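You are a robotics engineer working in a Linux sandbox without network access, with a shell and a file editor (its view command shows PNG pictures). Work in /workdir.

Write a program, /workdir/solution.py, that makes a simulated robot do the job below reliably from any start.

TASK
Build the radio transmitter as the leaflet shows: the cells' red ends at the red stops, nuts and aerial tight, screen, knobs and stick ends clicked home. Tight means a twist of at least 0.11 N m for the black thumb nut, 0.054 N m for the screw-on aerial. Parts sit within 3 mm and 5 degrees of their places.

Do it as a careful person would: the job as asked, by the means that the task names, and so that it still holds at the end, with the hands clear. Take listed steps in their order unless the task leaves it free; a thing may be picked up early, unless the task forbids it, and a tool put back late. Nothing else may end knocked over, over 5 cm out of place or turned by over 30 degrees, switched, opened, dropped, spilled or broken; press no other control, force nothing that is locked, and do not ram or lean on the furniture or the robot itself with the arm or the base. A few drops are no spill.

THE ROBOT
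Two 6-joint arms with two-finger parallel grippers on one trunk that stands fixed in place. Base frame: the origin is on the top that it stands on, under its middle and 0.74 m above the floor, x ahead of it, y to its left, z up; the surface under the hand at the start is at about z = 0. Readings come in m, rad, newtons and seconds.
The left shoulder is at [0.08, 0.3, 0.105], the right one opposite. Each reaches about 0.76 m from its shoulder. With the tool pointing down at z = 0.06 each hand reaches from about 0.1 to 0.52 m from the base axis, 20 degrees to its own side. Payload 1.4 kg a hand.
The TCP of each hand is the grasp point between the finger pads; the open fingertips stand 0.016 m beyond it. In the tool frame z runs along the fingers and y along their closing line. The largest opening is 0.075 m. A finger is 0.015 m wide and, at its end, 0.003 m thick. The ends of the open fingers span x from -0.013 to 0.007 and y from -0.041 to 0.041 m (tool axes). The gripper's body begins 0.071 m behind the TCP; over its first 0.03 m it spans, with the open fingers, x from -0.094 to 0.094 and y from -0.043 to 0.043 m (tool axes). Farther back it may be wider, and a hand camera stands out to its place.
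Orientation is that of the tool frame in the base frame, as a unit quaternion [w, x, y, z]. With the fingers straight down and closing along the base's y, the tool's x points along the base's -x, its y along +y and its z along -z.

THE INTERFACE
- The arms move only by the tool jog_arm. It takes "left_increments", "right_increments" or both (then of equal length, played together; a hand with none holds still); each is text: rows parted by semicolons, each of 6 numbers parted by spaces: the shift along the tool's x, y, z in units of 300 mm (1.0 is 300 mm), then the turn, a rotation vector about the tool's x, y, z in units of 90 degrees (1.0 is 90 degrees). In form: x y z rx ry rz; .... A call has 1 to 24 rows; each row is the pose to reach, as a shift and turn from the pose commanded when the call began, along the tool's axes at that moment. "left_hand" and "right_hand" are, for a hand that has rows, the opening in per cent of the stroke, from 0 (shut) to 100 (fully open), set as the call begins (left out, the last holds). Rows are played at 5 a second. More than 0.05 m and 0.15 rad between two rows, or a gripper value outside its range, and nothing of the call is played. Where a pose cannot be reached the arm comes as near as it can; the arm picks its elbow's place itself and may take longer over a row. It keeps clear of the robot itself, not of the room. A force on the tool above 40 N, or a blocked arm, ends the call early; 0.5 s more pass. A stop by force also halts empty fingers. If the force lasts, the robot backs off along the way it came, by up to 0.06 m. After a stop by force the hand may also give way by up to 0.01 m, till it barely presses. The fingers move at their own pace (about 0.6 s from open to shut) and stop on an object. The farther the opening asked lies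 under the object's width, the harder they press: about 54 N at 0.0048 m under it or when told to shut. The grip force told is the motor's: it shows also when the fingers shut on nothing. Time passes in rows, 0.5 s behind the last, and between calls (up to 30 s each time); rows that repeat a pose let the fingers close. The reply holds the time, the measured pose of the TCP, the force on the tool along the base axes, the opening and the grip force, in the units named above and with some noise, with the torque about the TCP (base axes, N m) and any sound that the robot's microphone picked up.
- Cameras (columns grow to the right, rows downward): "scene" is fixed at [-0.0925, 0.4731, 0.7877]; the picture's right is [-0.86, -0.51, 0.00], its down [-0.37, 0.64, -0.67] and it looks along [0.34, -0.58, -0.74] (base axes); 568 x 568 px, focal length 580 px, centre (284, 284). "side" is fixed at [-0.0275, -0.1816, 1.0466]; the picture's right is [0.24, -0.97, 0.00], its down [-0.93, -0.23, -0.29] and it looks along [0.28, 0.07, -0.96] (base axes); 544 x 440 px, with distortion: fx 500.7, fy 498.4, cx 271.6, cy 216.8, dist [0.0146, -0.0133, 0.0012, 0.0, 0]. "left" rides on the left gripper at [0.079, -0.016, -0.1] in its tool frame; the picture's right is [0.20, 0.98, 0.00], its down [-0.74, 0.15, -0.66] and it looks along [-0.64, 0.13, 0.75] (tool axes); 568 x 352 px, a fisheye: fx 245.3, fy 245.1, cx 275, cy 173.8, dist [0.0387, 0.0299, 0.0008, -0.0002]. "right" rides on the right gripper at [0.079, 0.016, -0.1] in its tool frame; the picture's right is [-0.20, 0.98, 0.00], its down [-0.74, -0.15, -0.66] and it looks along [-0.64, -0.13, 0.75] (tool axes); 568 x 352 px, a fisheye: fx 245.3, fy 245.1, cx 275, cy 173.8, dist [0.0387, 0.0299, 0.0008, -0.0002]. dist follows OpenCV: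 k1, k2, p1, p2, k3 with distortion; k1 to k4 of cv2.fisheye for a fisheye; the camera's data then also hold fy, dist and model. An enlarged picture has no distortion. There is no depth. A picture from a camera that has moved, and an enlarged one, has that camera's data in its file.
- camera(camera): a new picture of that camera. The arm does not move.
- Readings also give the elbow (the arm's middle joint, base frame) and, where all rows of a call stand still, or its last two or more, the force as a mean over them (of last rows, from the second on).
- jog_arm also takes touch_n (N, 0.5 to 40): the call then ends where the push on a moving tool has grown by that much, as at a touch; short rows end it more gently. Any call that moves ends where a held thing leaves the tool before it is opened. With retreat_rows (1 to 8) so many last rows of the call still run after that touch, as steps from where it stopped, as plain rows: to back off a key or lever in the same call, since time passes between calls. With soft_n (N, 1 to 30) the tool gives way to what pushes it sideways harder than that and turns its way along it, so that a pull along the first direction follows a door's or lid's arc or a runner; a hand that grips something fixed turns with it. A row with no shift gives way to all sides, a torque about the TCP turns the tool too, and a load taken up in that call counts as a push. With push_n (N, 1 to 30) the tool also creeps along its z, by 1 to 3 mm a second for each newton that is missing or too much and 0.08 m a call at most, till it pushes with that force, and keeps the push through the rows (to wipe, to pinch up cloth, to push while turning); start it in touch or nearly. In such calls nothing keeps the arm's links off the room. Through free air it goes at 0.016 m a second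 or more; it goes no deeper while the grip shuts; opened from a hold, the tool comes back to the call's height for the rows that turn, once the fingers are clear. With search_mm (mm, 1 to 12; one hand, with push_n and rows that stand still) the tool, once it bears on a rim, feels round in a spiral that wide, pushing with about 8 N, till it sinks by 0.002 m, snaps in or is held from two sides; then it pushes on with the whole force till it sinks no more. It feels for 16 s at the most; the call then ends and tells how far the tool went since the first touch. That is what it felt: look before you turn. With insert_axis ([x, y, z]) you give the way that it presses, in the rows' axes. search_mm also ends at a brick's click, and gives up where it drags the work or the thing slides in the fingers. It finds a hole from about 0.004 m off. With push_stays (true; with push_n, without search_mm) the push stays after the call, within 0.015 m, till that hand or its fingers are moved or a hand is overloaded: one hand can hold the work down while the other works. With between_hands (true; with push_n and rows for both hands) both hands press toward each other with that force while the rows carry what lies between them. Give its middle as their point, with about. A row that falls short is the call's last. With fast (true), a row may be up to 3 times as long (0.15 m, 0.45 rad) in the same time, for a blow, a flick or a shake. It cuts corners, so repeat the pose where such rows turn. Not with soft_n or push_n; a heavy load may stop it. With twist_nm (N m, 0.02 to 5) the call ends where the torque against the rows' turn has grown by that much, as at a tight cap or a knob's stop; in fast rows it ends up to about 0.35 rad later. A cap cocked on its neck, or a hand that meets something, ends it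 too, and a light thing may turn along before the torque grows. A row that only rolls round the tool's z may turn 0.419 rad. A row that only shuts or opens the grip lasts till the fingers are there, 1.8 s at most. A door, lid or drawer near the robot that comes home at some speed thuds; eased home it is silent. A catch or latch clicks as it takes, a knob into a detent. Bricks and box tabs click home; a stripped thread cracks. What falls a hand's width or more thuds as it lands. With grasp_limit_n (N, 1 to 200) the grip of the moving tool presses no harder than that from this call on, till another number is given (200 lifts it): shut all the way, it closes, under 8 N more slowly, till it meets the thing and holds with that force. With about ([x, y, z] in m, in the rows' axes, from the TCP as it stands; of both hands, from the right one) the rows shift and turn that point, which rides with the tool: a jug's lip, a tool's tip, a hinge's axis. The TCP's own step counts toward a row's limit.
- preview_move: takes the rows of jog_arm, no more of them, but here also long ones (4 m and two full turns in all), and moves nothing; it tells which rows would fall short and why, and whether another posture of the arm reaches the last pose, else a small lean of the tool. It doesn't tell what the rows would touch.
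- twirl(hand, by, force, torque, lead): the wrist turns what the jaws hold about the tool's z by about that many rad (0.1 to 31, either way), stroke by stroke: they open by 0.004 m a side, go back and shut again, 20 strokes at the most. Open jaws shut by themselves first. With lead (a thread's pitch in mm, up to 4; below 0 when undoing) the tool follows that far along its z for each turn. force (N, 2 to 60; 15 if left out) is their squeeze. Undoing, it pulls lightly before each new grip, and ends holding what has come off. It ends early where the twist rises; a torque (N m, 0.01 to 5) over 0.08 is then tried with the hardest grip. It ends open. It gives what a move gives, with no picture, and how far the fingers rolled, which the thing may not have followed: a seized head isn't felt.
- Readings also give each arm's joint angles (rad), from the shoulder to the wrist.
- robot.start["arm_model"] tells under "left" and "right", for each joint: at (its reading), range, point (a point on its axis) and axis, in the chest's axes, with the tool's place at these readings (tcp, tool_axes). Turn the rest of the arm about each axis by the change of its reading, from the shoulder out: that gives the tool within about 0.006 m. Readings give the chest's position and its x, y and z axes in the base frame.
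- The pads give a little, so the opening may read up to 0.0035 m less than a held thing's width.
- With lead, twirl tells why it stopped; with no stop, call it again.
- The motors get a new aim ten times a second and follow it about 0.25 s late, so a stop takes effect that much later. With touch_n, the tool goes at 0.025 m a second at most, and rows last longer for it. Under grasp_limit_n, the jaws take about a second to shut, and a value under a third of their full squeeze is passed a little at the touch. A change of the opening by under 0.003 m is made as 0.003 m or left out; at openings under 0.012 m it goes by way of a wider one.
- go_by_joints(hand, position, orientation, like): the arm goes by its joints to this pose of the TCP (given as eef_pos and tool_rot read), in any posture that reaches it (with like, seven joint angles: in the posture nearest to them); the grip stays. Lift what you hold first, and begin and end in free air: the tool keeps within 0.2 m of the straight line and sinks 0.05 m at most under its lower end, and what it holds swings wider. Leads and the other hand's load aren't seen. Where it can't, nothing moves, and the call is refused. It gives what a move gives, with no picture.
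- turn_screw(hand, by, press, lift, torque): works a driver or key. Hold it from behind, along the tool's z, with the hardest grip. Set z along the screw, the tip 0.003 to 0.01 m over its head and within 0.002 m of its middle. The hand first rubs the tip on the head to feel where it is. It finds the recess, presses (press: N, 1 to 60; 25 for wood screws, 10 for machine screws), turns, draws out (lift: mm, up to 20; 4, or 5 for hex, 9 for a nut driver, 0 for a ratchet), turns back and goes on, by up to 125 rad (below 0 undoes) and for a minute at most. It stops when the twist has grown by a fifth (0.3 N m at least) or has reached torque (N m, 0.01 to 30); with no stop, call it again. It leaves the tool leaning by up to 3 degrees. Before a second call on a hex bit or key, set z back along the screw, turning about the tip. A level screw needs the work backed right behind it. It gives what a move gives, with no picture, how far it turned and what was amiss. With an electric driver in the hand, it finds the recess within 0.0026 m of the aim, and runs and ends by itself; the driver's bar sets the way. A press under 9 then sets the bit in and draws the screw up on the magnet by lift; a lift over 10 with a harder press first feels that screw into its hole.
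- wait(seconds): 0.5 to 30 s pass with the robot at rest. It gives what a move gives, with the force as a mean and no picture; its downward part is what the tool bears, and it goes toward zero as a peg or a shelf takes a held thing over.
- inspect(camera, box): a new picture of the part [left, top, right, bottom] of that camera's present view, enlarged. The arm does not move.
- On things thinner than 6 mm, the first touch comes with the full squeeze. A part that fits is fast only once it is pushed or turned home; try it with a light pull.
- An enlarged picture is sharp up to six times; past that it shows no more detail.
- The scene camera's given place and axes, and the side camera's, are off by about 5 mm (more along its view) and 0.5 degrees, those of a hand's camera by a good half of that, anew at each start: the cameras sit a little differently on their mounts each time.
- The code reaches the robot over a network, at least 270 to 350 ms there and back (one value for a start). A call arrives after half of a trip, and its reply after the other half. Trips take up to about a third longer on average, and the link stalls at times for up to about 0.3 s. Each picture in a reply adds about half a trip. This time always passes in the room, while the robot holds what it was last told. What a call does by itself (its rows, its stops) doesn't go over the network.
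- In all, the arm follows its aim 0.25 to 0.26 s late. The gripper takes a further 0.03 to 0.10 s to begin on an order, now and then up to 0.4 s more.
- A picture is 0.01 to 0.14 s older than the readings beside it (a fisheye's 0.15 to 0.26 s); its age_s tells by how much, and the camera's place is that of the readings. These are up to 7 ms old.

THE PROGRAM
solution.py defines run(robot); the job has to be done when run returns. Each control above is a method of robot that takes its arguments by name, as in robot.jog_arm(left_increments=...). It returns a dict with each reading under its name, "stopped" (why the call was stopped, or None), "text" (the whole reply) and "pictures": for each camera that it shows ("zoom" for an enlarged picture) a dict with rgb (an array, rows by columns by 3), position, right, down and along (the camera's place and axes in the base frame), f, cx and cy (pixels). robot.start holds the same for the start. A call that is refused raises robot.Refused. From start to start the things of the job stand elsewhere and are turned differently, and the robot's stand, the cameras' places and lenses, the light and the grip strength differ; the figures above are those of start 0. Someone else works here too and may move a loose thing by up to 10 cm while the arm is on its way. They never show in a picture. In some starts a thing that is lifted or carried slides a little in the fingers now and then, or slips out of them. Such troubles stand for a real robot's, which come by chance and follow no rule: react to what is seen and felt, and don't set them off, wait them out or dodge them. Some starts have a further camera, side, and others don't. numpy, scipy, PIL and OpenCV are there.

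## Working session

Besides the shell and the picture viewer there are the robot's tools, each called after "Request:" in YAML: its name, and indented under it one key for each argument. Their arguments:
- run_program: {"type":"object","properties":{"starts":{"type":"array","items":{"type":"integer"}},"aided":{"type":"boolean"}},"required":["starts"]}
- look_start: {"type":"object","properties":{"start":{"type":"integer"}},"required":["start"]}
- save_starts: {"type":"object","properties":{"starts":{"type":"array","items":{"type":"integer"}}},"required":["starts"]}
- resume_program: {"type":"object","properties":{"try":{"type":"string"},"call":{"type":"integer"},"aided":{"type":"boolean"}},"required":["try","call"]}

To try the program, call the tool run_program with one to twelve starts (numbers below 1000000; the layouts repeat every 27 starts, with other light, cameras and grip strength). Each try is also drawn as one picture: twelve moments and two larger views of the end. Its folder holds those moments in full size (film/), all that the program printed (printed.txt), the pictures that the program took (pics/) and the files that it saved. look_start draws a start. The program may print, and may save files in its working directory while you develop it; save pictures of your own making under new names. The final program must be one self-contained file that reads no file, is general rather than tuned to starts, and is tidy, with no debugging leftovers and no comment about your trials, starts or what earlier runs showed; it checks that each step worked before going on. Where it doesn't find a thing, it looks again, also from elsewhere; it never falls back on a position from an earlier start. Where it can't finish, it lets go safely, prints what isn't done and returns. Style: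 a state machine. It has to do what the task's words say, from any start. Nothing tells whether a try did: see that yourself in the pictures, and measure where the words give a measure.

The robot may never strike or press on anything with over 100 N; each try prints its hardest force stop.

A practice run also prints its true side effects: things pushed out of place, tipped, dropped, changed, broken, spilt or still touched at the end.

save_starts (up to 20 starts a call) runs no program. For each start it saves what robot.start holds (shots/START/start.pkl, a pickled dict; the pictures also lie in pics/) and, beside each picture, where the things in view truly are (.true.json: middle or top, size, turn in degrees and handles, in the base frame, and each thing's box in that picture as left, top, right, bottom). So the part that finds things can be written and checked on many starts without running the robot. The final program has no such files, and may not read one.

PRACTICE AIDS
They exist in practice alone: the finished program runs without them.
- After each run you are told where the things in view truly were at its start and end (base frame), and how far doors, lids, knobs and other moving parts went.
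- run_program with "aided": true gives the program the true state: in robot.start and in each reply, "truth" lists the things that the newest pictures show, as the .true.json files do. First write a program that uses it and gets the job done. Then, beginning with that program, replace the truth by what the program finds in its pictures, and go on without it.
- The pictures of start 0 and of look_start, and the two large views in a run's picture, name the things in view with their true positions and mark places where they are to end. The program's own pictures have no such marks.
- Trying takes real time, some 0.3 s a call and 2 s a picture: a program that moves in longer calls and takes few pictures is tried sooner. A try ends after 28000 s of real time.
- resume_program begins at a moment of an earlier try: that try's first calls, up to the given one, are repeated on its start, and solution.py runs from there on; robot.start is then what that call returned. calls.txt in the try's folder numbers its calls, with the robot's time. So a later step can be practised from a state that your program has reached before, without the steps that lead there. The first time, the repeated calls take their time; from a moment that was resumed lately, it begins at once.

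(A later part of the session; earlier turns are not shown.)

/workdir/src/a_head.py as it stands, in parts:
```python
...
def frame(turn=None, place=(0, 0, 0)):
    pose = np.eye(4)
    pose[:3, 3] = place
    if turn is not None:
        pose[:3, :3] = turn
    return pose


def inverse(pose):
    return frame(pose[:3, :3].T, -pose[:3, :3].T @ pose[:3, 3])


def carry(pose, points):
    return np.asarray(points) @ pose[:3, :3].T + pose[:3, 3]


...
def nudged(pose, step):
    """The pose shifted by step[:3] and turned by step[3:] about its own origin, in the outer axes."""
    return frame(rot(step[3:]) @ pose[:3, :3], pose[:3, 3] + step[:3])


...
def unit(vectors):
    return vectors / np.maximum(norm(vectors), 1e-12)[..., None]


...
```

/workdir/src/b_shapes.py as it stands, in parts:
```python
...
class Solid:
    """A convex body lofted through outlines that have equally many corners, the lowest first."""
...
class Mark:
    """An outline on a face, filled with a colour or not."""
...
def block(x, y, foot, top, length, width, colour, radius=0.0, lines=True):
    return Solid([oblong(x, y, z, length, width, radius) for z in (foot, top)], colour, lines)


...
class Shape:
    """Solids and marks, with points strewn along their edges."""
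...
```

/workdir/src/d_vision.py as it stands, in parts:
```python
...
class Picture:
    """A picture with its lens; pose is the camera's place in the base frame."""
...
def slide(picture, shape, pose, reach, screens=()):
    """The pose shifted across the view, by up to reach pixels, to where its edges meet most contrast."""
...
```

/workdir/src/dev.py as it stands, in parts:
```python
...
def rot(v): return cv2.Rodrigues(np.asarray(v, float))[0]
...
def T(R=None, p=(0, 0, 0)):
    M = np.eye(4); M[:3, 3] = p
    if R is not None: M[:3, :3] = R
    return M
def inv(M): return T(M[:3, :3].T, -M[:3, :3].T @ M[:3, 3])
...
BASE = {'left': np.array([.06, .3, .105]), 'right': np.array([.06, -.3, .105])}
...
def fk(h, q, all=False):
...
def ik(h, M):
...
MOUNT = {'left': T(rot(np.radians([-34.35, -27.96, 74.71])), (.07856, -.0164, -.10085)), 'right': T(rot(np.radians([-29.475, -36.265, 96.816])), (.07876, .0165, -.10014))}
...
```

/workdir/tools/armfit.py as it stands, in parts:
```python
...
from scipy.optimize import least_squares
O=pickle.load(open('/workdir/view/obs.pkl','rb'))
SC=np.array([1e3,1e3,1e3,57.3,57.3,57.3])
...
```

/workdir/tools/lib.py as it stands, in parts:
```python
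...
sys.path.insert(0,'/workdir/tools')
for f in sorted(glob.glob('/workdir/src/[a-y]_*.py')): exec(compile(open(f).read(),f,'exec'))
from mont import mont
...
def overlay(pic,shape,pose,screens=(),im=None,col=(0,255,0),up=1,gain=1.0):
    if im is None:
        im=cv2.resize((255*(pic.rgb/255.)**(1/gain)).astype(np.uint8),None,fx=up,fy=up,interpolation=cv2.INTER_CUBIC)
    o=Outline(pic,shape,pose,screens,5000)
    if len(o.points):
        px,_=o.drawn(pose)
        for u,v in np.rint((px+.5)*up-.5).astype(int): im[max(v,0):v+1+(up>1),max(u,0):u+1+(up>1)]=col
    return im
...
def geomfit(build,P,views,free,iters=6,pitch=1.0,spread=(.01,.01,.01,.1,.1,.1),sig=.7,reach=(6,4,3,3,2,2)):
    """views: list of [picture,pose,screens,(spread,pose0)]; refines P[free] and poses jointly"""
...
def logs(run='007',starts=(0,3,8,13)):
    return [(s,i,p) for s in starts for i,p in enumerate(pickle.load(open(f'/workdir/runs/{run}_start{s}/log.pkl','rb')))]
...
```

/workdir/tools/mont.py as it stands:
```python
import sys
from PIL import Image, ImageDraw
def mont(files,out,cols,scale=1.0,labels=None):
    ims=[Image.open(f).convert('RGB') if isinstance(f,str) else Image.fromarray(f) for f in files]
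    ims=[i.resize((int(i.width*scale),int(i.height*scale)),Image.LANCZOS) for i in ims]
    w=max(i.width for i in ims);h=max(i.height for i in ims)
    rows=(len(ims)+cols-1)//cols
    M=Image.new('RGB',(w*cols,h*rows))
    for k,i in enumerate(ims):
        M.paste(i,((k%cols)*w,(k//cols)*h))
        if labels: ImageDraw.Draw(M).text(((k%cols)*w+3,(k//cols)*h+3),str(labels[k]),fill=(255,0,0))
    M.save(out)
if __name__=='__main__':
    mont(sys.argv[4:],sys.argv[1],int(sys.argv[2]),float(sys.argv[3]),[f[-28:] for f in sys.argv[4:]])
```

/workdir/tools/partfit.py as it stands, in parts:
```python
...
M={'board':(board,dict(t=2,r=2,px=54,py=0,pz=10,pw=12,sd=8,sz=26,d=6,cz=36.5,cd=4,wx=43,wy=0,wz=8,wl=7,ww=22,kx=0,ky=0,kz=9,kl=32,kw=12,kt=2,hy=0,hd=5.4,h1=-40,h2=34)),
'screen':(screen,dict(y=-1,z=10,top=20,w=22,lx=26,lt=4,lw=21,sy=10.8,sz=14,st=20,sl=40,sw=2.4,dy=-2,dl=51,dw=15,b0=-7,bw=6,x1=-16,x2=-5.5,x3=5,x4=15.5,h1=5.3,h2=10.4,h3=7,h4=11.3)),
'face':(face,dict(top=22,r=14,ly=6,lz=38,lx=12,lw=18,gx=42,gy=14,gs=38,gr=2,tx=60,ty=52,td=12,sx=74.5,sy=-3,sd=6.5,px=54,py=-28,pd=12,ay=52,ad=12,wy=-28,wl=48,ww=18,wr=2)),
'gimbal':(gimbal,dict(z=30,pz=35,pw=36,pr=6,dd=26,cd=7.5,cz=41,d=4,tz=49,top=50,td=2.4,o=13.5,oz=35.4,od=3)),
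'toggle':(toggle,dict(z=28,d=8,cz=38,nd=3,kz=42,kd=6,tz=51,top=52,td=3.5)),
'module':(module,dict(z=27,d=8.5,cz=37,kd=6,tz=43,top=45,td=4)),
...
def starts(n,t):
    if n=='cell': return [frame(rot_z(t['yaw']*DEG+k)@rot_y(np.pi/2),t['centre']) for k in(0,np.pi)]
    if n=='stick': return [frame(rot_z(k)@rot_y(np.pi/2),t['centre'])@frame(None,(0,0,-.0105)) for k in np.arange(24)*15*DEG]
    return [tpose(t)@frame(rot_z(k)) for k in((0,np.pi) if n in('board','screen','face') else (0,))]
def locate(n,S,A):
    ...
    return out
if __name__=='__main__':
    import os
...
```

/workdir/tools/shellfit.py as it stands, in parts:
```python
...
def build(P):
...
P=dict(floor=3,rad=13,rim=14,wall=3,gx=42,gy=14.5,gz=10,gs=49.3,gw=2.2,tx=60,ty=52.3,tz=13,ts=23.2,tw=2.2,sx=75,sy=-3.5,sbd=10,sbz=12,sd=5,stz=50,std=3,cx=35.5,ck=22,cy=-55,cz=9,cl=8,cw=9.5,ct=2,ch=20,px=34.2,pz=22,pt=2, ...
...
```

View /workdir/view/a.png

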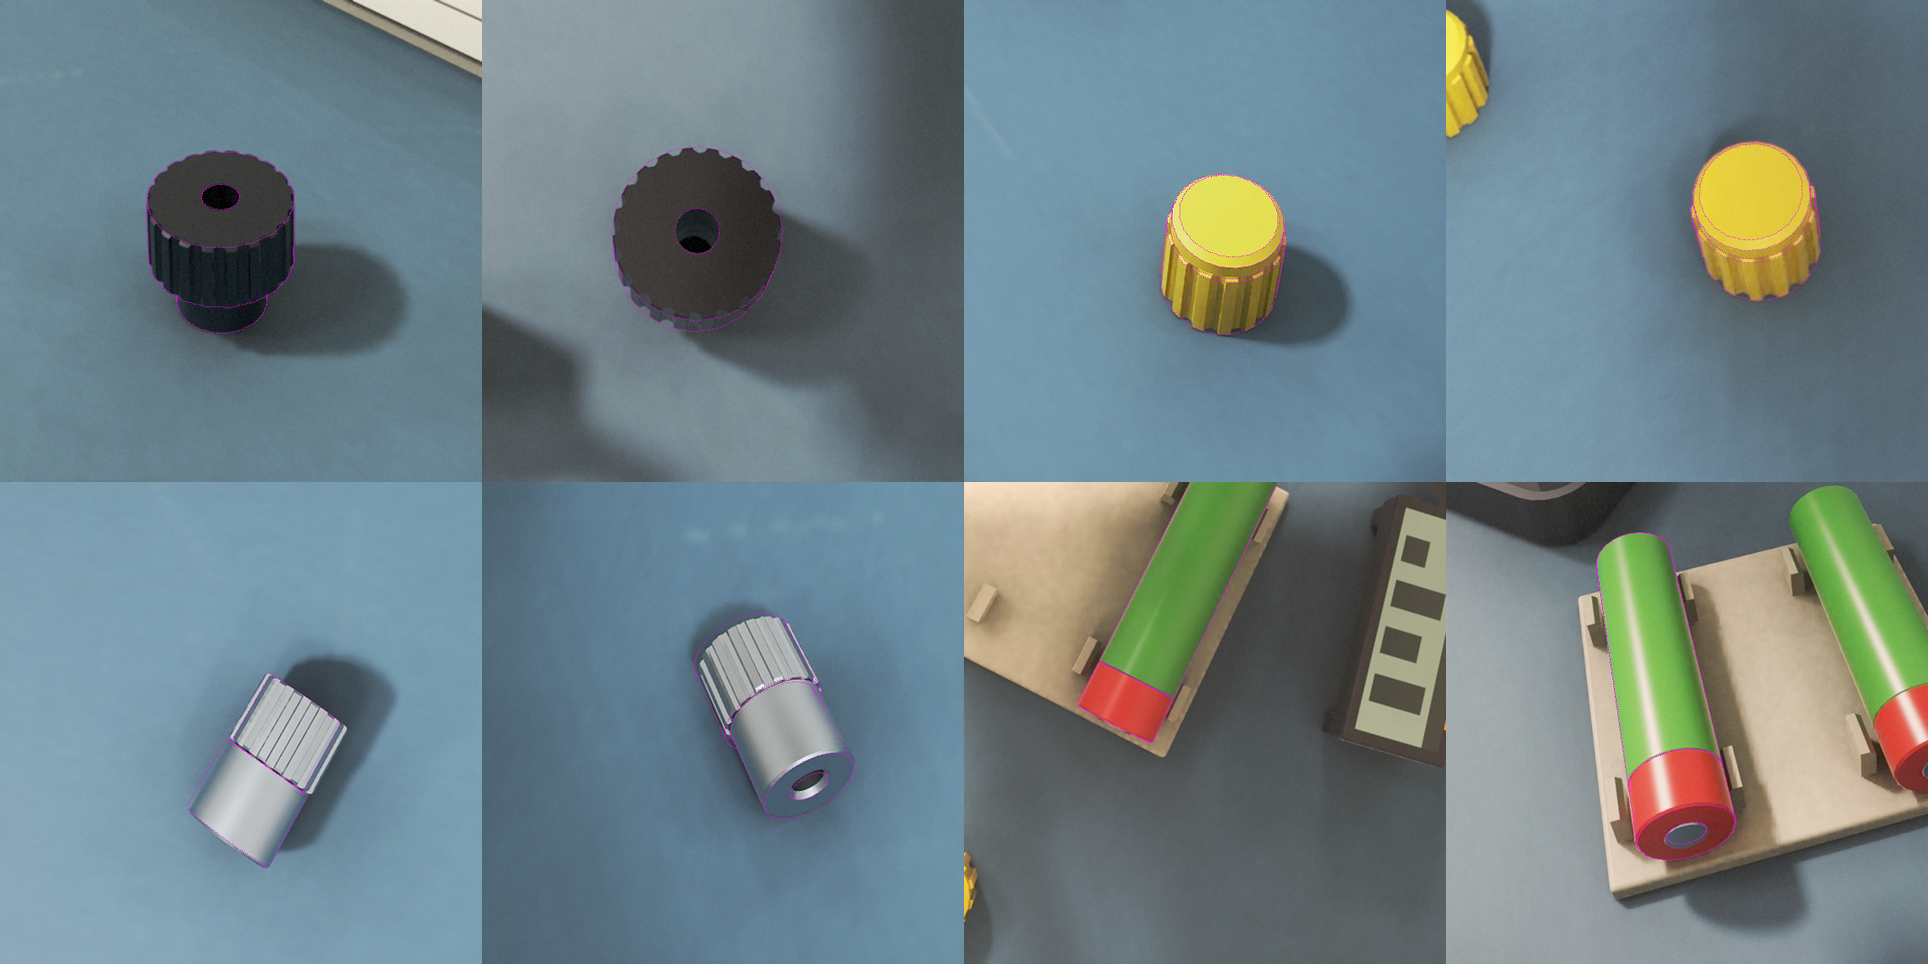

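```bash
cd /workdir/tools; export OMP_NUM_THREADS=1 OPENBLAS_NUM_THREADS=1; cat > obs2.py <<'E'
from partfit import *
import shellfit
store=pickle.load(open('/workdir/view/P.pkl','rb'));A=logs();O=[]
SP=pickle.load(open('/workdir/view/shellP.pkl','rb'));SP['mw']=29.2
for n in ['back']+list(M):
    S=Shape(shellfit.build(SP),1.5) if n=='back' else Shape(M[n][0](store[n]),.7)
    for s,i,pic,f,k,p in locate(n,S,A):
        g=Fit(pic,S,f.pose,(.01,.01,.01,.1,.1,.1),(),(3,2))
        O.append(dict(n=n,s=s,i=i,cam=p['cam'],campose=pic.pose,pose=g.pose,W=g.weight,score=g.score,truth=starts(n,p['tag'])[k],tag=p['tag'],reading=p['reading'],now=[t for t in p['truth'] if t['name']==p['tag']['name']]))
pickle.dump(O,open('/workdir/view/obs2.pkl','wb'))
print(len(O),[(o['n'],o['s'],o['i']) for o in O if o['now'] and not any(t['centre']==o['tag']['centre'] for t in o['now'])])
E
time python obs2.py
cat > armfit2.py <<'E'
from lib import *
sys.path.insert(0,'/workdir/src')
import dev
from scipy.optimize import least_squares
O=pickle.load(open('/workdir/view/obs2.pkl','rb'))
for o in pickle.load(open('/workdir/view/obs.pkl','rb')): O.append(dict(o,n='back',tag={'centre':0}))
SC=np.array([1e3,1e3,1e3,57.3,57.3,57.3])
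def grav(h,q):
    F=dev.fk(h,q,True);ms=[(1.47,carry(F[1],[0,0,.13])),(1.0,carry(F[2],[-.05,0,.12])),(.47,carry(F[3],[0,0,.05])),(.4,carry(F[4],[0,0,0.02])),(.7,carry(F[5],[0.01,0,.07]))]
    ax=[F[0][:3,2],F[1][:3,1],F[2][:3,1],F[3][:3,1],F[4][:3,0],F[5][:3,2]]
    return np.array([sum(np.cross(c-F[j][:3,3],[0,0,-9.81*m])@ax[j] for m,c in ms[max(j-1,0):]) for j in range(6)])
def basis(h,q,prev):
    """twists (v at origin, w) in the base frame for each named parameter"""
    F=dev.fk(h,q,True);t=grav(h,q);B={}
    ax=[F[0][:3,2],F[1][:3,1],F[2][:3,1],F[3][:3,1],F[4][:3,0],F[5][:3,2]]
    def tw(a,p): return np.r_[np.cross(p,a),a]*DEG
    def tr(a): return np.r_[a,0,0,0]*MM
    for j in range(6):
        T_=tw(ax[j],F[j][:3,3]);B[f'off{j}']=(T_,3);B[f'gain{j}']=(T_*(q[j]-[0,.4,1.5,1.2,0,0][j]),1)
        if j: B[f'grav{j}']=(T_*t[j],1);B[f'sign{j}']=(T_*np.tanh(t[j]/.02),.5)
        B[f'dir{j}']=(T_*np.tanh((q[j]-prev[j])/.02),.5)
        B[f'sin{j}']=(T_*np.sin(q[j]),.5);B[f'sin{j}c']=(T_*np.cos(q[j]),.5)
    for k in range(3):
        B[f'base{k}']=(tr(np.eye(3)[k]),3);B[f'mnt{k}']=(tr(F[6][:3,k]),2.5);B[f'mntr{k}']=(tw(F[6][:3,k],(F[6]@dev.MOUNT[h])[:3,3]),.3)
        if k<2:B[f'tilt{k}']=(tw(np.eye(3)[k],dev.BASE[h]),1)
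    for j in (1,2,3): B[f'len{j}']=(tr(F[j][:3,2]),1)
    for j in (1,2,3): B[f'skew{j}']=(tw(F[j][:3,0],F[j][:3,3]),.3);B[f'skew{j}z']=(tw(F[j][:3,2],F[j][:3,3]),.3)
    B['bend']=(tw(ax[1],dev.BASE[h]*[1,1,0])*t[1],.3)
    return B
def fit(A,h,keys,verbose=False):
    Q=[dev.ik(h,o['campose']@inverse(dev.MOUNT[h])) for o in A]
    Bs=[basis(h,q,p) for q,p in zip(Q,[Q[0]]+Q)];ks=[k for k in Bs[0] if k.rstrip('cz0123456789') in keys or k in keys];pr=np.array([Bs[0][k][1] for k in ks])
    ids=sorted({(o['n'],str(o['tag']['centre'])) for o in A});n=len(ks);x=np.zeros(n+3*len(ids));pr=np.r_[pr,[.3]*3*len(ids)]
    for it in range(7):
        H=np.diag(pr**-2.);g=-x/pr**2;E=[];chi=[]
        for o,q,B in zip(A,Q,Bs):
            d=dict(zip(ks,x));C=o['campose']
            tws=np.array([B[k][0] for k in ks])
            order=sorted(range(n),key=lambda i:(9 if ks[i].startswith('mnt') else -1 if ks[i][:4] in('base','tilt','bend') else int([c for c in ks[i] if c.isdigit()][0])))
            Tm=np.eye(4)
            for i in order:
                v,w=tws[i,:3]*x[i],tws[i,3:]*x[i];Tm=Tm@frame(rot(w),v+np.cross(w,v)/2)
            j=n+3*ids.index((o['n'],str(o['tag']['centre'])));tr=nudged(o['truth'],np.array([x[j],x[j+1],0,0,0,x[j+2]])/SC)
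            seen=Tm@o['pose'];e=gap(tr,seen)
            J=np.zeros((6,len(x)));J[:3,:n]=(tws[:,:3]+np.cross(tws[:,3:],seen[:3,3])).T;J[3:,:n]=tws[:,3:].T;J[0,j]=J[1,j+1]=-1e-3;J[5,j+2]=-1/57.3
            big=o['n'] in('back','face','board');ray=unit(seen[:3,3]-C[:3,3])
            cov=np.linalg.inv(o['W']+1e-3*np.eye(6))*.5+np.diag(np.array([.15,.15,.15,*[.05 if big else .5]*3])/SC)**2;cov[:3,:3]+=np.outer(ray,ray)*(.0002 if big else .001)**2
            W=np.linalg.inv(cov);c=e@W@e;w=1/(1+c/25) if it>1 else 1;H+=J.T@W@J*w;g+=J.T@W@e*w;chi.append(c);E.append(e*SC)
        x+=np.linalg.solve(H,g)
    E=np.array(E);big=np.array([o['n'] in('back','face','board') for o in A])
    return dict(zip(ks,x)),E,big,25*np.log1p(np.array(chi)/25).sum()+(x**2/pr**2).sum()+np.linalg.slogdet(H*pr[:,None]*pr)[1]
sets={}
for o in O:
    if o['score']>.66 and o['n'] not in('nut','knob','stick','cell'): sets.setdefault((o['s'],o['cam']),[]).append(o)
for k in sets: sets[k].sort(key=lambda o:o['i'])
if __name__=='__main__':
  b=['off','mnt','mntr']
  for keys in eval(sys.argv[1]):
    R=[fit(A,h,b+keys) for (s,h),A in sets.items()]
    E=np.vstack([r[1][r[2]] for r in R]);print(keys,round(sum(r[3] for r in R)),np.sqrt((E**2).mean(0)).round(2),np.median(abs(E),0).round(2))
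    if len(sys.argv)>2:
        for k in R[0][0]: v=np.array([r[0][k] for r in R]);print(f'{k}:{v.mean():.2f}±{v.std():.2f}',end=' ')
        print()
E
time python armfit2.py "[[],['grav'],['grav','base','tilt'],['grav','base','tilt','bend'],['grav','base','tilt','sign'],['grav','base','tilt','gain'],['grav','base','tilt','dir'],['grav','base','tilt','len'],['grav','base','tilt','skew'],['grav','base','tilt','sin']]"
```

```text
191 []
real	1m28.619s
user	1m24.800s
sys	0m3.147s
Traceback (most recent call last):
  File "/workdir/tools/armfit2.py", line 59, in <module>
    R=[fit(A,h,b+keys) for (s,h),A in sets.items()]
       ~~~^^^^^^^^^^^^
  File "/workdir/tools/armfit2.py", line 31, in fit
    Q=[dev.ik(h,o['campose']@inverse(dev.MOUNT[h])) for o in A]
                                     ~~~~~~~~~^^^
KeyError: 'scene'

real	0m1.378s
user	0m1.112s
sys	0m0.154s
```

```bash
cd /workdir/tools; export OMP_NUM_THREADS=1 OPENBLAS_NUM_THREADS=1; sed -i "s/if o\['score'\]>.66 and/if o['cam'] in dev.BASE and o['score']>.66 and/" armfit2.py
time python armfit2.py "[[],['grav'],['grav','base','tilt'],['grav','base','tilt','bend'],['grav','base','tilt','sign'],['grav','base','tilt','gain'],['grav','base','tilt','dir'],['grav','base','tilt','len'],['grav','base','tilt','skew'],['grav','base','tilt','sin']]"
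```

```text
[] 10409 [1.17 1.38 0.91 0.33 0.54 0.18] [0.5  0.46 0.48 0.16 0.4  0.13]
['grav'] 9353 [0.95 1.11 0.59 0.32 0.44 0.16] [0.45 0.36 0.25 0.22 0.3  0.13]
['grav', 'base', 'tilt'] 4882 [0.49 0.37 0.23 0.14 0.13 0.13] [0.3  0.25 0.14 0.09 0.07 0.13]
['grav', 'base', 'tilt', 'bend'] 4904 [0.49 0.36 0.24 0.14 0.13 0.13] [0.3  0.24 0.15 0.09 0.08 0.13]
['grav', 'base', 'tilt', 'sign'] 4891 [0.48 0.38 0.21 0.13 0.12 0.12] [0.25 0.26 0.13 0.09 0.07 0.12]
['grav', 'base', 'tilt', 'gain'] 4902 [0.49 0.36 0.22 0.13 0.11 0.11] [0.29 0.24 0.13 0.06 0.06 0.08]
['grav', 'base', 'tilt', 'dir'] 4200 [0.32 0.26 0.19 0.11 0.1  0.07] [0.14 0.14 0.1  0.06 0.04 0.03]
['grav', 'base', 'tilt', 'len'] 4870 [0.49 0.36 0.23 0.14 0.13 0.13] [0.3  0.24 0.15 0.08 0.08 0.13]
['grav', 'base', 'tilt', 'skew'] 4887 [0.48 0.36 0.23 0.14 0.13 0.13] [0.29 0.23 0.14 0.08 0.07 0.12]
['grav', 'base', 'tilt', 'sin'] 4834 [0.48 0.36 0.22 0.12 0.11 0.1 ] [0.28 0.23 0.12 0.06 0.06 0.08]
real	0m23.320s
user	0m23.140s
sys	0m0.039s
```

```bash
cd /workdir/tools; export OMP_NUM_THREADS=1 OPENBLAS_NUM_THREADS=1; python armfit2.py "[['grav','base','tilt','dir'],['grav','base','tilt','dir','sign'],['grav','base','tilt','dir','sign','gain']]" v; cat > /tmp/v.py <<'E'
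import sys; sys.path.insert(0,'/workdir/tools')
from armfit2 import *
for (s,h),A in sets.items():
    d,E,big,c=fit(A,h,['off','mnt','mntr','grav','base','tilt','dir'])
    print(s,h[0],len(A),*[np.array([d[k] for k in d if k.rstrip('0123456789')==g]).round(1) for g in('off','base','tilt','grav','dir')])
    if (s,h)==(0,'right') or (s,h)==(13,'right'):
        for n in('gimbal','toggle','module','screen'): 
            m=np.array([o['n']==n for o in A]);print('   ',n,E[m].mean(0).round(2),E[m].std(0).round(2))
E
python /tmp/v.py
```

```text
['grav', 'base', 'tilt', 'dir'] 4200 [0.32 0.26 0.19 0.11 0.1  0.07] [0.14 0.14 0.1  0.06 0.04 0.03]
off0:0.15±0.37 dir0:-0.08±0.08 off1:0.01±0.58 grav1:0.06±0.05 dir1:-0.01±0.10 off2:0.48±1.16 grav2:-0.08±0.17 dir2:0.02±0.05 off3:0.08±2.00 grav3:0.54±0.28 dir3:-0.01±0.07 off4:0.29±1.34 grav4:0.79±0.43 dir4:-0.03±0.03 off5:0.24±1.47 grav5:0.13±0.14 dir5:-0.03±0.07 base0:0.33±7.85 mnt0:-1.12±2.26 mntr0:-0.01±0.23 tilt0:0.03±0.36 base1:0.26±2.42 mnt1:-1.14±1.14 mntr1:0.05±0.20 tilt1:-0.90±0.37 base2:-3.10±1.96 mnt2:0.83±2.43 mntr2:0.03±0.04 
['grav', 'base', 'tilt', 'dir', 'sign'] 4284 [0.31 0.24 0.18 0.11 0.1  0.07] [0.12 0.11 0.11 0.05 0.05 0.03]
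off0:0.12±0.37 dir0:-0.10±0.05 off1:0.04±0.49 grav1:0.05±0.05 sign1:0.01±0.02 dir1:-0.01±0.10 off2:0.29±1.13 grav2:-0.02±0.18 sign2:0.01±0.03 dir2:-0.00±0.05 off3:-0.09±1.81 grav3:0.32±0.34 sign3:0.06±0.08 dir3:-0.02±0.05 off4:0.24±1.31 grav4:0.57±0.50 sign4:0.02±0.06 dir4:-0.04±0.04 off5:0.22±1.46 grav5:0.01±0.02 sign5:0.08±0.14 dir5:-0.02±0.09 base0:0.26±7.88 mnt0:-1.16±2.25 mntr0:0.01±0.23 tilt0:0.08±0.28 base1:0.27±2.32 mnt1:-1.07±1.18 mntr1:0.05±0.18 tilt1:-0.88±0.36 base2:-2.67±1.71 mnt2:0.62±2.31 mntr2:0.03±0.04 
['grav', 'base', 'tilt', 'dir', 'sign', 'gain'] 4458 [0.28 0.22 0.17 0.11 0.09 0.07] [0.11 0.11 0.1  0.05 0.05 0.03]
off0:0.22±0.45 gain0:-0.10±0.28 dir0:-0.08±0.06 off1:0.18±0.66 gain1:0.06±0.35 grav1:0.04±0.10 sign1:0.02±0.04 dir1:-0.01±0.13 off2:0.35±1.08 gain2:-0.09±0.23 grav2:0.02±0.16 sign2:0.01±0.03 dir2:0.01±0.07 off3:-0.38±1.67 gain3:0.14±0.52 grav3:0.44±0.35 sign3:0.05±0.07 dir3:-0.02±0.05 off4:0.23±1.33 gain4:-0.17±0.41 grav4:0.35±0.83 sign4:0.01±0.07 dir4:-0.04±0.05 off5:0.23±1.46 gain5:-0.03±0.09 grav5:0.00±0.03 sign5:0.06±0.11 dir5:-0.00±0.11 base0:0.18±7.31 mnt0:-1.20±2.21 mntr0:0.01±0.23 tilt0:0.02±0.41 base1:-0.00±2.21 mnt1:-1.13±1.15 mntr1:0.04±0.18 tilt1:-0.87±0.35 base2:-1.36±1.19 mnt2:0.63±2.22 mntr2:0.03±0.04 
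0 r 12 [ 0.4 -0.6  0.9  6.1  1.7 -1.8] [21.2  3.7 -8.4] [ 0.4 -0.8] [ 0.2 -0.3  0.7  0.8  0.1] [-0.1 -0.3 -0.1 -0.1  0.   0. ]
    gimbal [0.05 0.03 0.28 0.63 0.06 0.18] [0.11 0.22 0.56 0.69 0.06 0.05]
    toggle [ 0.42 -0.   -1.08 -0.12  0.23 -0.18] [0.25 0.7  0.29 0.21 0.13 0.2 ]
    module [ 0.18  0.02 -0.4  -0.19 -0.17  0.08] [0.35 0.26 0.3  0.2  0.15 0.2 ]
    screen [ 0.07  0.56  1.93  1.37 -1.78  0.28] [0.69 0.21 0.68 0.88 0.6  0.43]
0 l 12 [ 0.6 -0.4 -1.4 -2.3  2.5  1.2] [-12.4   3.3  -3.3] [ 0.2 -0.2] [ 0.   0.1 -0.   0.6  0.1] [-0.1  0.   0.  -0.  -0.  -0.1]
3 l 16 [ 0.6 -0.1  0.2 -1.9  1.6 -1.7] [-10.5   2.3  -3.9] [ 0.1 -0.8] [ 0.  -0.1  0.6  0.9 -0. ] [-0.1  0.1  0.1 -0.  -0.1  0. ]
8 l 21 [-0.3  0.4  0.7  1.2 -1.6  1.6] [ 4.  -2.8 -4.8] [-0.2 -1.1] [ 0.  -0.1  0.6  0.4  0.1] [-0.1  0.   0.  -0.  -0.  -0.1]
13 r 19 [-0.2  0.4  1.2  0.3 -0.9  1.2] [ 1.8 -1.9 -3.2] [ 0.1 -0.7] [ 0.  -0.2  0.9  0.7  0.1] [-0.1  0.  -0.   0.  -0.  -0. ]
    gimbal [-0.1   0.22 -0.33 -0.06 -0.02 -0.05] [0.17 0.35 0.37 0.22 0.18 0.05]
    toggle [ 0.16  0.03 -0.17 -0.12  0.39 -0.08] [0.42 0.08 0.24 0.16 0.29 0.24]
    module [ 0.25 -0.04 -0.71 -0.21  0.07  0.  ] [0.44 0.07 0.35 0.17 0.22 0.03]
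    screen [-0.5   0.16  2.48 -0.66  0.15 -0.05] [0.51 0.56 1.   0.42 0.86 0.03]
13 l 6 [ 0.1  0.9  0.7  1.6 -1.3  0. ] [ 3.9 -3.5 -3.4] [ 0.3 -1.3] [ 0.  -0.2  0.2  0.4  0.1] [ 0.2  0.   0.1 -0.1 -0.1 -0.1]
3 r 11 [ 0.7 -1.   2.9 -1.8  2.2 -0.1] [-0.6  2.6  0.5] [ 0.3 -0.5] [ 0.1 -0.3  0.8  0.2  0.1] [-0.1 -0.1  0.1  0.1 -0.   0.1]
8 r 9 [ 0.1  0.9  0.9 -0.5  0.1 -0.4] [-1.7  0.5 -2.4] [-0.1 -1.3] [-0.  -0.2  0.9  1.3 -0. ] [-0.   0.2  0.   0.  -0.  -0.2]
1 l 22 [-0.1  0.3 -0.1 -1.6  0.7  1.5] [-7.2  1.  -2.7] [-0.2 -1. ] [ 0.  -0.   0.6  1.4  0.1] [-0.1 -0.   0.  -0.  -0.1 -0. ]
1 r 21 [ 0.3  0.4  0.6  0.6  0.9 -2.8] [ 2.9  3.  -2.6] [ 0.1 -1.5] [ 0.1 -0.   0.6  1.3  0.3] [-0.1 -0.  -0.  -0.   0.  -0. ]
6 l 20 [-0.6 -0.3 -2.2 -0.3 -1.7  1.5] [-1.8 -1.2 -3.9] [ 0.1 -0.4] [0.1 0.4 0.  0.7 0. ] [-0.1 -0.  -0.  -0.  -0.  -0. ]
6 r 22 [ 0.4  0.1  0.3 -1.5  0.1  2.1] [-4.5 -2.7  0.1] [ 0.1 -0.9] [0.1 0.  0.4 1.3 0.2] [-0.1 -0.  -0.  -0.  -0.  -0. ]
7 l 20 [0.6 0.3 2.  1.  0.9 2.1] [ 9.1 -2.6 -1.2] [ 0.3 -1.4] [ 0.1 -0.1  0.5  0.4 -0.1] [-0.1 -0.   0.  -0.  -0.1 -0. ]
7 r 13 [-0.1 -1.1 -0.5  0.3 -1.7 -0.2] [ 3.7 -0.9 -3.1] [-1.2 -0.6] [ 0.1  0.1  0.3 -0.1  0.5] [ 0.   0.1  0.1  0.1 -0.  -0.1]
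10 l 22 [ 0.   0.1  0.9 -1.4  0.8 -1.4] [-6.5  2.5 -3.6] [ 0.1 -1.2] [ 0.1 -0.2  0.7  1.1  0.1] [-0.1 -0.  -0.  -0.  -0.  -0. ]
10 r 18 [-0.  -0.1  0.7  1.3  0.5  1.1] [ 3.8  1.1 -3.6] [-0.  -0.7] [ 0.  -0.1  0.7  1.   0.4] [-0.1 -0.  -0.  -0.  -0.  -0. ]
```

```bash
cd /workdir/tools; export OMP_NUM_THREADS=1 OPENBLAS_NUM_THREADS=1; cat > fingerfit.py <<'E'
from armfit2 import *
def build(P,op=75):
    g=type('g',(),P);L=[]
    for s in(-1,1):
        def ring(z,xb,xf,t,xo):
            pts=[(xf,0),(xo,t),(xb,t),(xb,0)]
            if s<0: pts=pts[::-1]
            return np.array([[x,s*(op/2+y),z] for x,y in pts])*MM
        r0=ring(16,g.b0,g.f0,g.t0,g.f0);r1=ring(g.z1,g.b0+g.bs*(16-g.z1),g.f0+g.fs*(16-g.z1),g.t1,g.f0+g.fs*(16-g.z1));r2=ring(g.z2,g.b0+g.bs*(16-g.z2),g.f0+g.fs*(16-g.z2),g.t2,g.f0+g.fs*(16-g.z2))
        L+=[Solid([r1,r0],'dark'),Solid([r2,r1],'dark')]
    return L
P=dict(b0=-3.5,f0=6.5,t0=2.5,bs=-.72,fs=.07,z1=-5,t1=6,z2=-50,t2=27)
V=[];K=[]
for s in(1,6,7,10):
    L=pickle.load(open(f'/workdir/runs/006_start{s}/log.pkl','rb'))
    for h,i in(('left',0),('right',6)):
        d=fit(sets[s,h],h,['off','mnt','mntr','grav','base','tilt','dir'])[0]
        pic=Picture(L[i]);pic.pose=nudged(dev.MOUNT[h],np.array([d[k] for k in('mnt0','mnt1','mnt2','mntr0','mntr1','mntr2')])/SC)
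        K.append((s,h,pic.pose,L[i+2],L[i+3]))
        S=Shape(build(P),.7);m,sc=slide(pic,S,np.eye(4),25)
        body=[([block(-40,0,-100,-58,110,150,'dark')],np.eye(4))]
        V.append([pic,m,body,((.0008,.002,.0008,.005,.005,.012),np.eye(4))])
P=geomfit(build,P,V,list(P),iters=14,pitch=.7,reach=(12,12,10,8,8,6,6,4,4,3,3,2,2,2))
S=Shape(build(P),.3)
for v in V: print((gap(v[1],np.eye(4))*SC).round(2))
ims=[overlay(v[0],S,v[1],v[2],gain=1.5,col=(255,0,255)) for v in V[:3]]
for v,k in list(zip(V,K))[:3]:
    p=k[3+(len(ims)%2)];pic=Picture(p);pic.pose=k[2];ims.append(overlay(pic,Shape(build(P,p['reading'][k[1]+'_opening']*1000),.3),v[1],v[2],gain=1.5,col=(255,0,255)))
mont(ims,'/workdir/view/a.png',3)
E
python fingerfit.py
```

```text
b0=-4.19(1.68) f0=5.19(0.30) t0=0.41(0.11) bs=-0.85(0.12) fs=0.07(0.00) z1=-0.12(0.30) t1=-0.23(0.06) z2=-50.48(0.30) t2=20.07(0.22) score 0.426 8
[ 0.21 -0.34 -0.77 -0.31 -0.06  0.01]
[ 0.04  0.18 -0.07  0.18  0.03  0.02]
[-0.16 -0.62 -0.94 -0.05 -0.01  0.08]
[ 0.23 -0.13  0.4   0.09  0.03  0.18]
[-0.27  0.02 -1.85 -0.14  0.03 -0.06]
[ 0.15 -0.23 -1.01  0.18  0.02 -0.07]
[-0.05 -0.06 -1.36 -0.11  0.04 -0.06]
[-0.21  0.19  0.93  0.18 -0.05 -0.31]
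```

View /workdir/view/a.png

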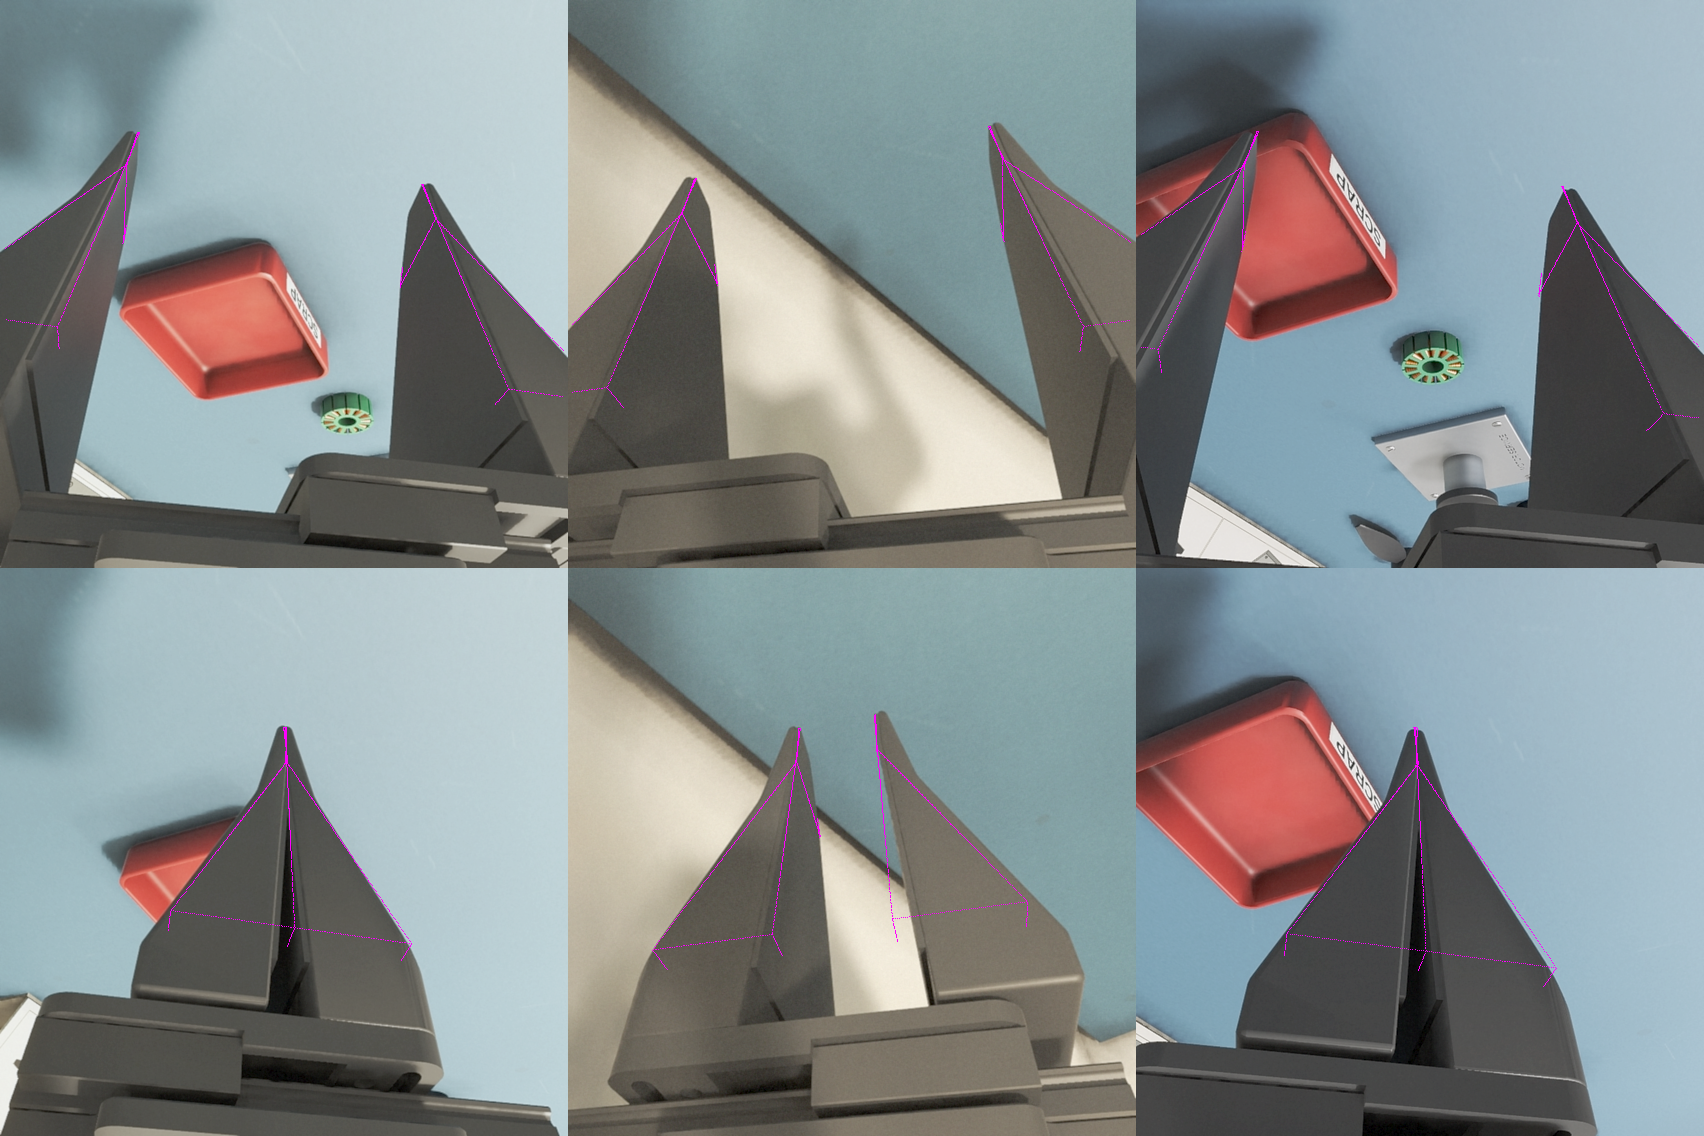

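```bash
cd /workdir/tools; export OMP_NUM_THREADS=1 OPENBLAS_NUM_THREADS=1; python - <<'E'
s=open('fingerfit.py').read()
a=s.index('def build');b=s.index('V=[];K=[]')
s=s[:a]+'''class Line(Mark):
    def edges(self): return Mark.edges(self)[:-1]
def build(P,op=75):
    g=type('g',(),P);L=[block(-90,0,-100,-99,1,1,'dark',lines=False)]
    for s in(-1,1):
        pts=[(g.b1,g.y1,-15),(g.b0,g.y0,g.z0),(g.f0,g.y0,g.z0),(g.f0,g.t0,g.z0),(g.f1,g.t1,g.z1),(g.f2,g.t2,-40)]
        L.append(Line(np.array([[x,s*(op/2+y),z] for x,y,z in pts])*MM))
    return L
P=dict(b0=-4,f0=5.5,t0=2,y0=0,z0=16,b1=-29,y1=0,f1=8,t1=5.5,z1=-10,f2=11,t2=18)
'''+s[b:]
s=s.replace("body=[([block(-40,0,-100,-58,110,150,'dark')],np.eye(4))]","body=()").replace("list(P),iters=14,pitch=.7,reach=(12,12,10,8,8,6,6,4,4,3,3,2,2,2)","[k for k in P if k not in('z0','y0','y1')],iters=14,pitch=.4,reach=(6,6,6,4,4,4,3,3,2,2,2)").replace("S=Shape(build(P),.7)","S=Shape(build(P),.4)")
s=s.replace("mont(ims,'/workdir/view/a.png',3)","mont([i[100:380] for i in ims],'/workdir/view/a.png',3)")
open('fingerfit.py','w').write(s)
E
python fingerfit.py
```

```text
b0=-5.74(0.35) f0=5.85(0.29) t0=2.82(0.10) b1=-29.74(0.36) f1=6.80(0.38) t1=7.07(0.19) z1=-12.12(0.52) f2=7.73(0.58) t2=17.64(0.62) score 0.937 8
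[-0.11 -0.33 -1.2  -0.18 -0.06 -0.21]
[-0.08  0.18 -0.2   0.2  -0.04 -0.03]
[-0.09 -0.54 -3.09 -0.07  0.16 -0.05]
[ 0.15 -0.11  0.2   0.08  0.06  0.18]
[-0.34  0.03 -2.19 -0.19  0.    0.02]
[ 0.05 -0.23 -1.49  0.21 -0.01 -0.2 ]
[-0.16 -0.07 -1.51 -0.18  0.02 -0.06]
[-0.43  0.18  0.71  0.06  0.11  0.05]
```

View /workdir/view/a.png

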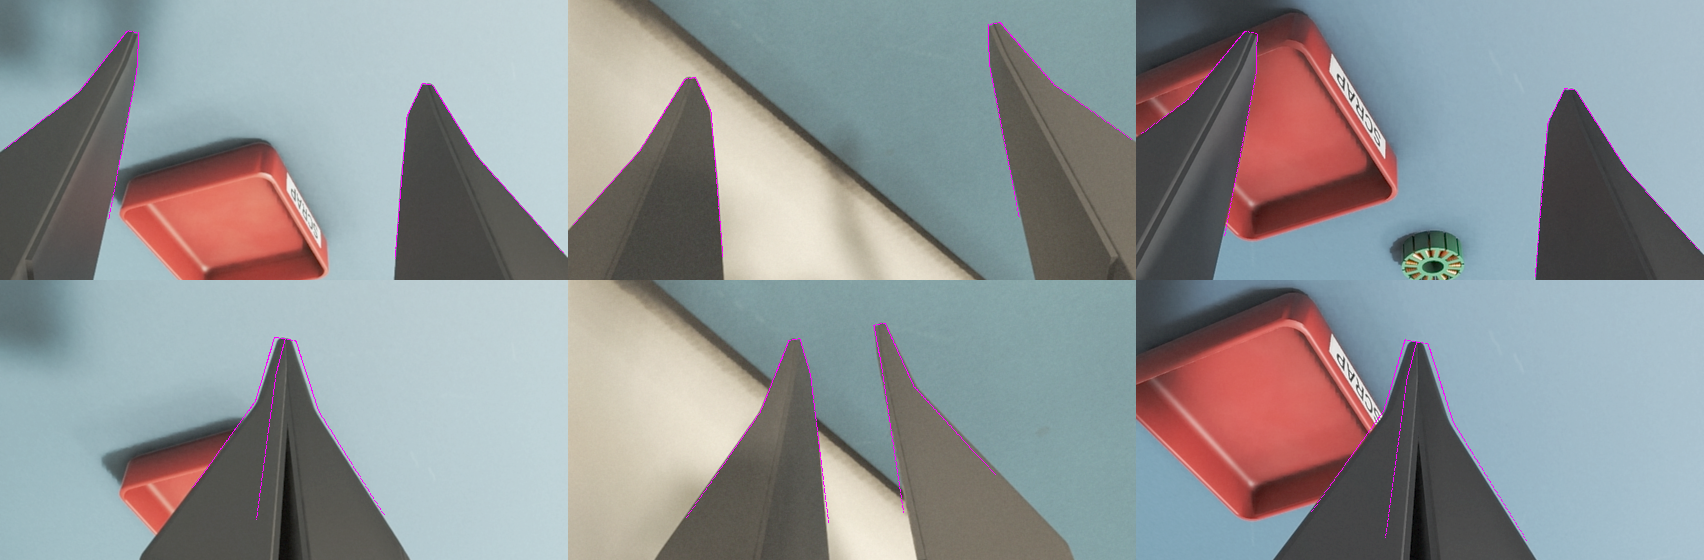

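```bash
cd /workdir; export OMP_NUM_THREADS=1 OPENBLAS_NUM_THREADS=1; tail -n 8 runs/007_start8/calls.txt | cut -c1-200; cat > /tmp/v.py <<'E'
import sys; sys.path.insert(0,'/workdir/tools')
from lib import *
A=logs()
ims=[]
for s in (0,3,8,13):
    T=[(i,p) for t,i,p in A if t==s and p['tag']=='tile']
    ims+=[(s,i,p) for i,p in T[:3]]
mont([p['rgb'] for s,i,p in ims],'/workdir/view/a.png',4,.85,[(s,i) for s,i,p in ims])
L=[p for t,i,p in A if t==8]
for p in L[-12:]: print(p['cam'],p['tag']['name'],p['reading'][p['cam']+'_eef_pos'],p['reading']['right_eef_pos'],p['reading']['right_elbow'])
E
python /tmp/v.py
```

```text
164 410.5 s inspect
165 414.7 s jog_arm
166 415.1 s inspect
167 421.1 s jog_arm
168 423.2 s jog_arm
169 423.6 s inspect
170 429.5 s jog_arm
171 432.2 s jog_arm
left blue stick gimbal [0.2595, 0.5182, 0.0848] [0.312, -0.3383, 0.1772] [0.055, -0.2991, 0.3681]
left blue stick gimbal [0.2634, 0.4756, 0.0904] [0.3121, -0.3383, 0.1772] [0.055, -0.2991, 0.3681]
left blue stick gimbal [0.3042, 0.469, 0.099] [0.3121, -0.3384, 0.1773] [0.055, -0.2991, 0.3681]
left green round cell [0.29, 0.0224, 0.1154] [0.3121, -0.3383, 0.1773] [0.055, -0.2991, 0.3681]
left green round cell [0.2977, -0.0036, 0.0941] [0.3121, -0.3384, 0.1773] [0.055, -0.2991, 0.3681]
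left green round cell [0.3159, 0.0249, 0.0861] [0.3121, -0.3384, 0.1774] [0.055, -0.2991, 0.3681]
left display screen [0.4391, 0.1309, 0.1102] [0.3121, -0.3384, 0.1774] [0.055, -0.2991, 0.3681]
left display screen [0.4421, 0.1159, 0.0937] [0.3121, -0.3384, 0.1774] [0.055, -0.2991, 0.3681]
left display screen [0.4202, 0.0993, 0.097] [0.3121, -0.3384, 0.1774] [0.055, -0.2991, 0.3681]
left yellow knob [0.4176, -0.0036, 0.0909] [0.3121, -0.3384, 0.1774] [0.055, -0.2991, 0.3681]
left yellow knob [0.4048, -0.0097, 0.0998] [0.3121, -0.3384, 0.1775] [0.055, -0.2991, 0.3681]
left yellow knob [0.3623, -0.021, 0.0871] [0.3121, -0.3384, 0.1775] [0.055, -0.2991, 0.3681]
```

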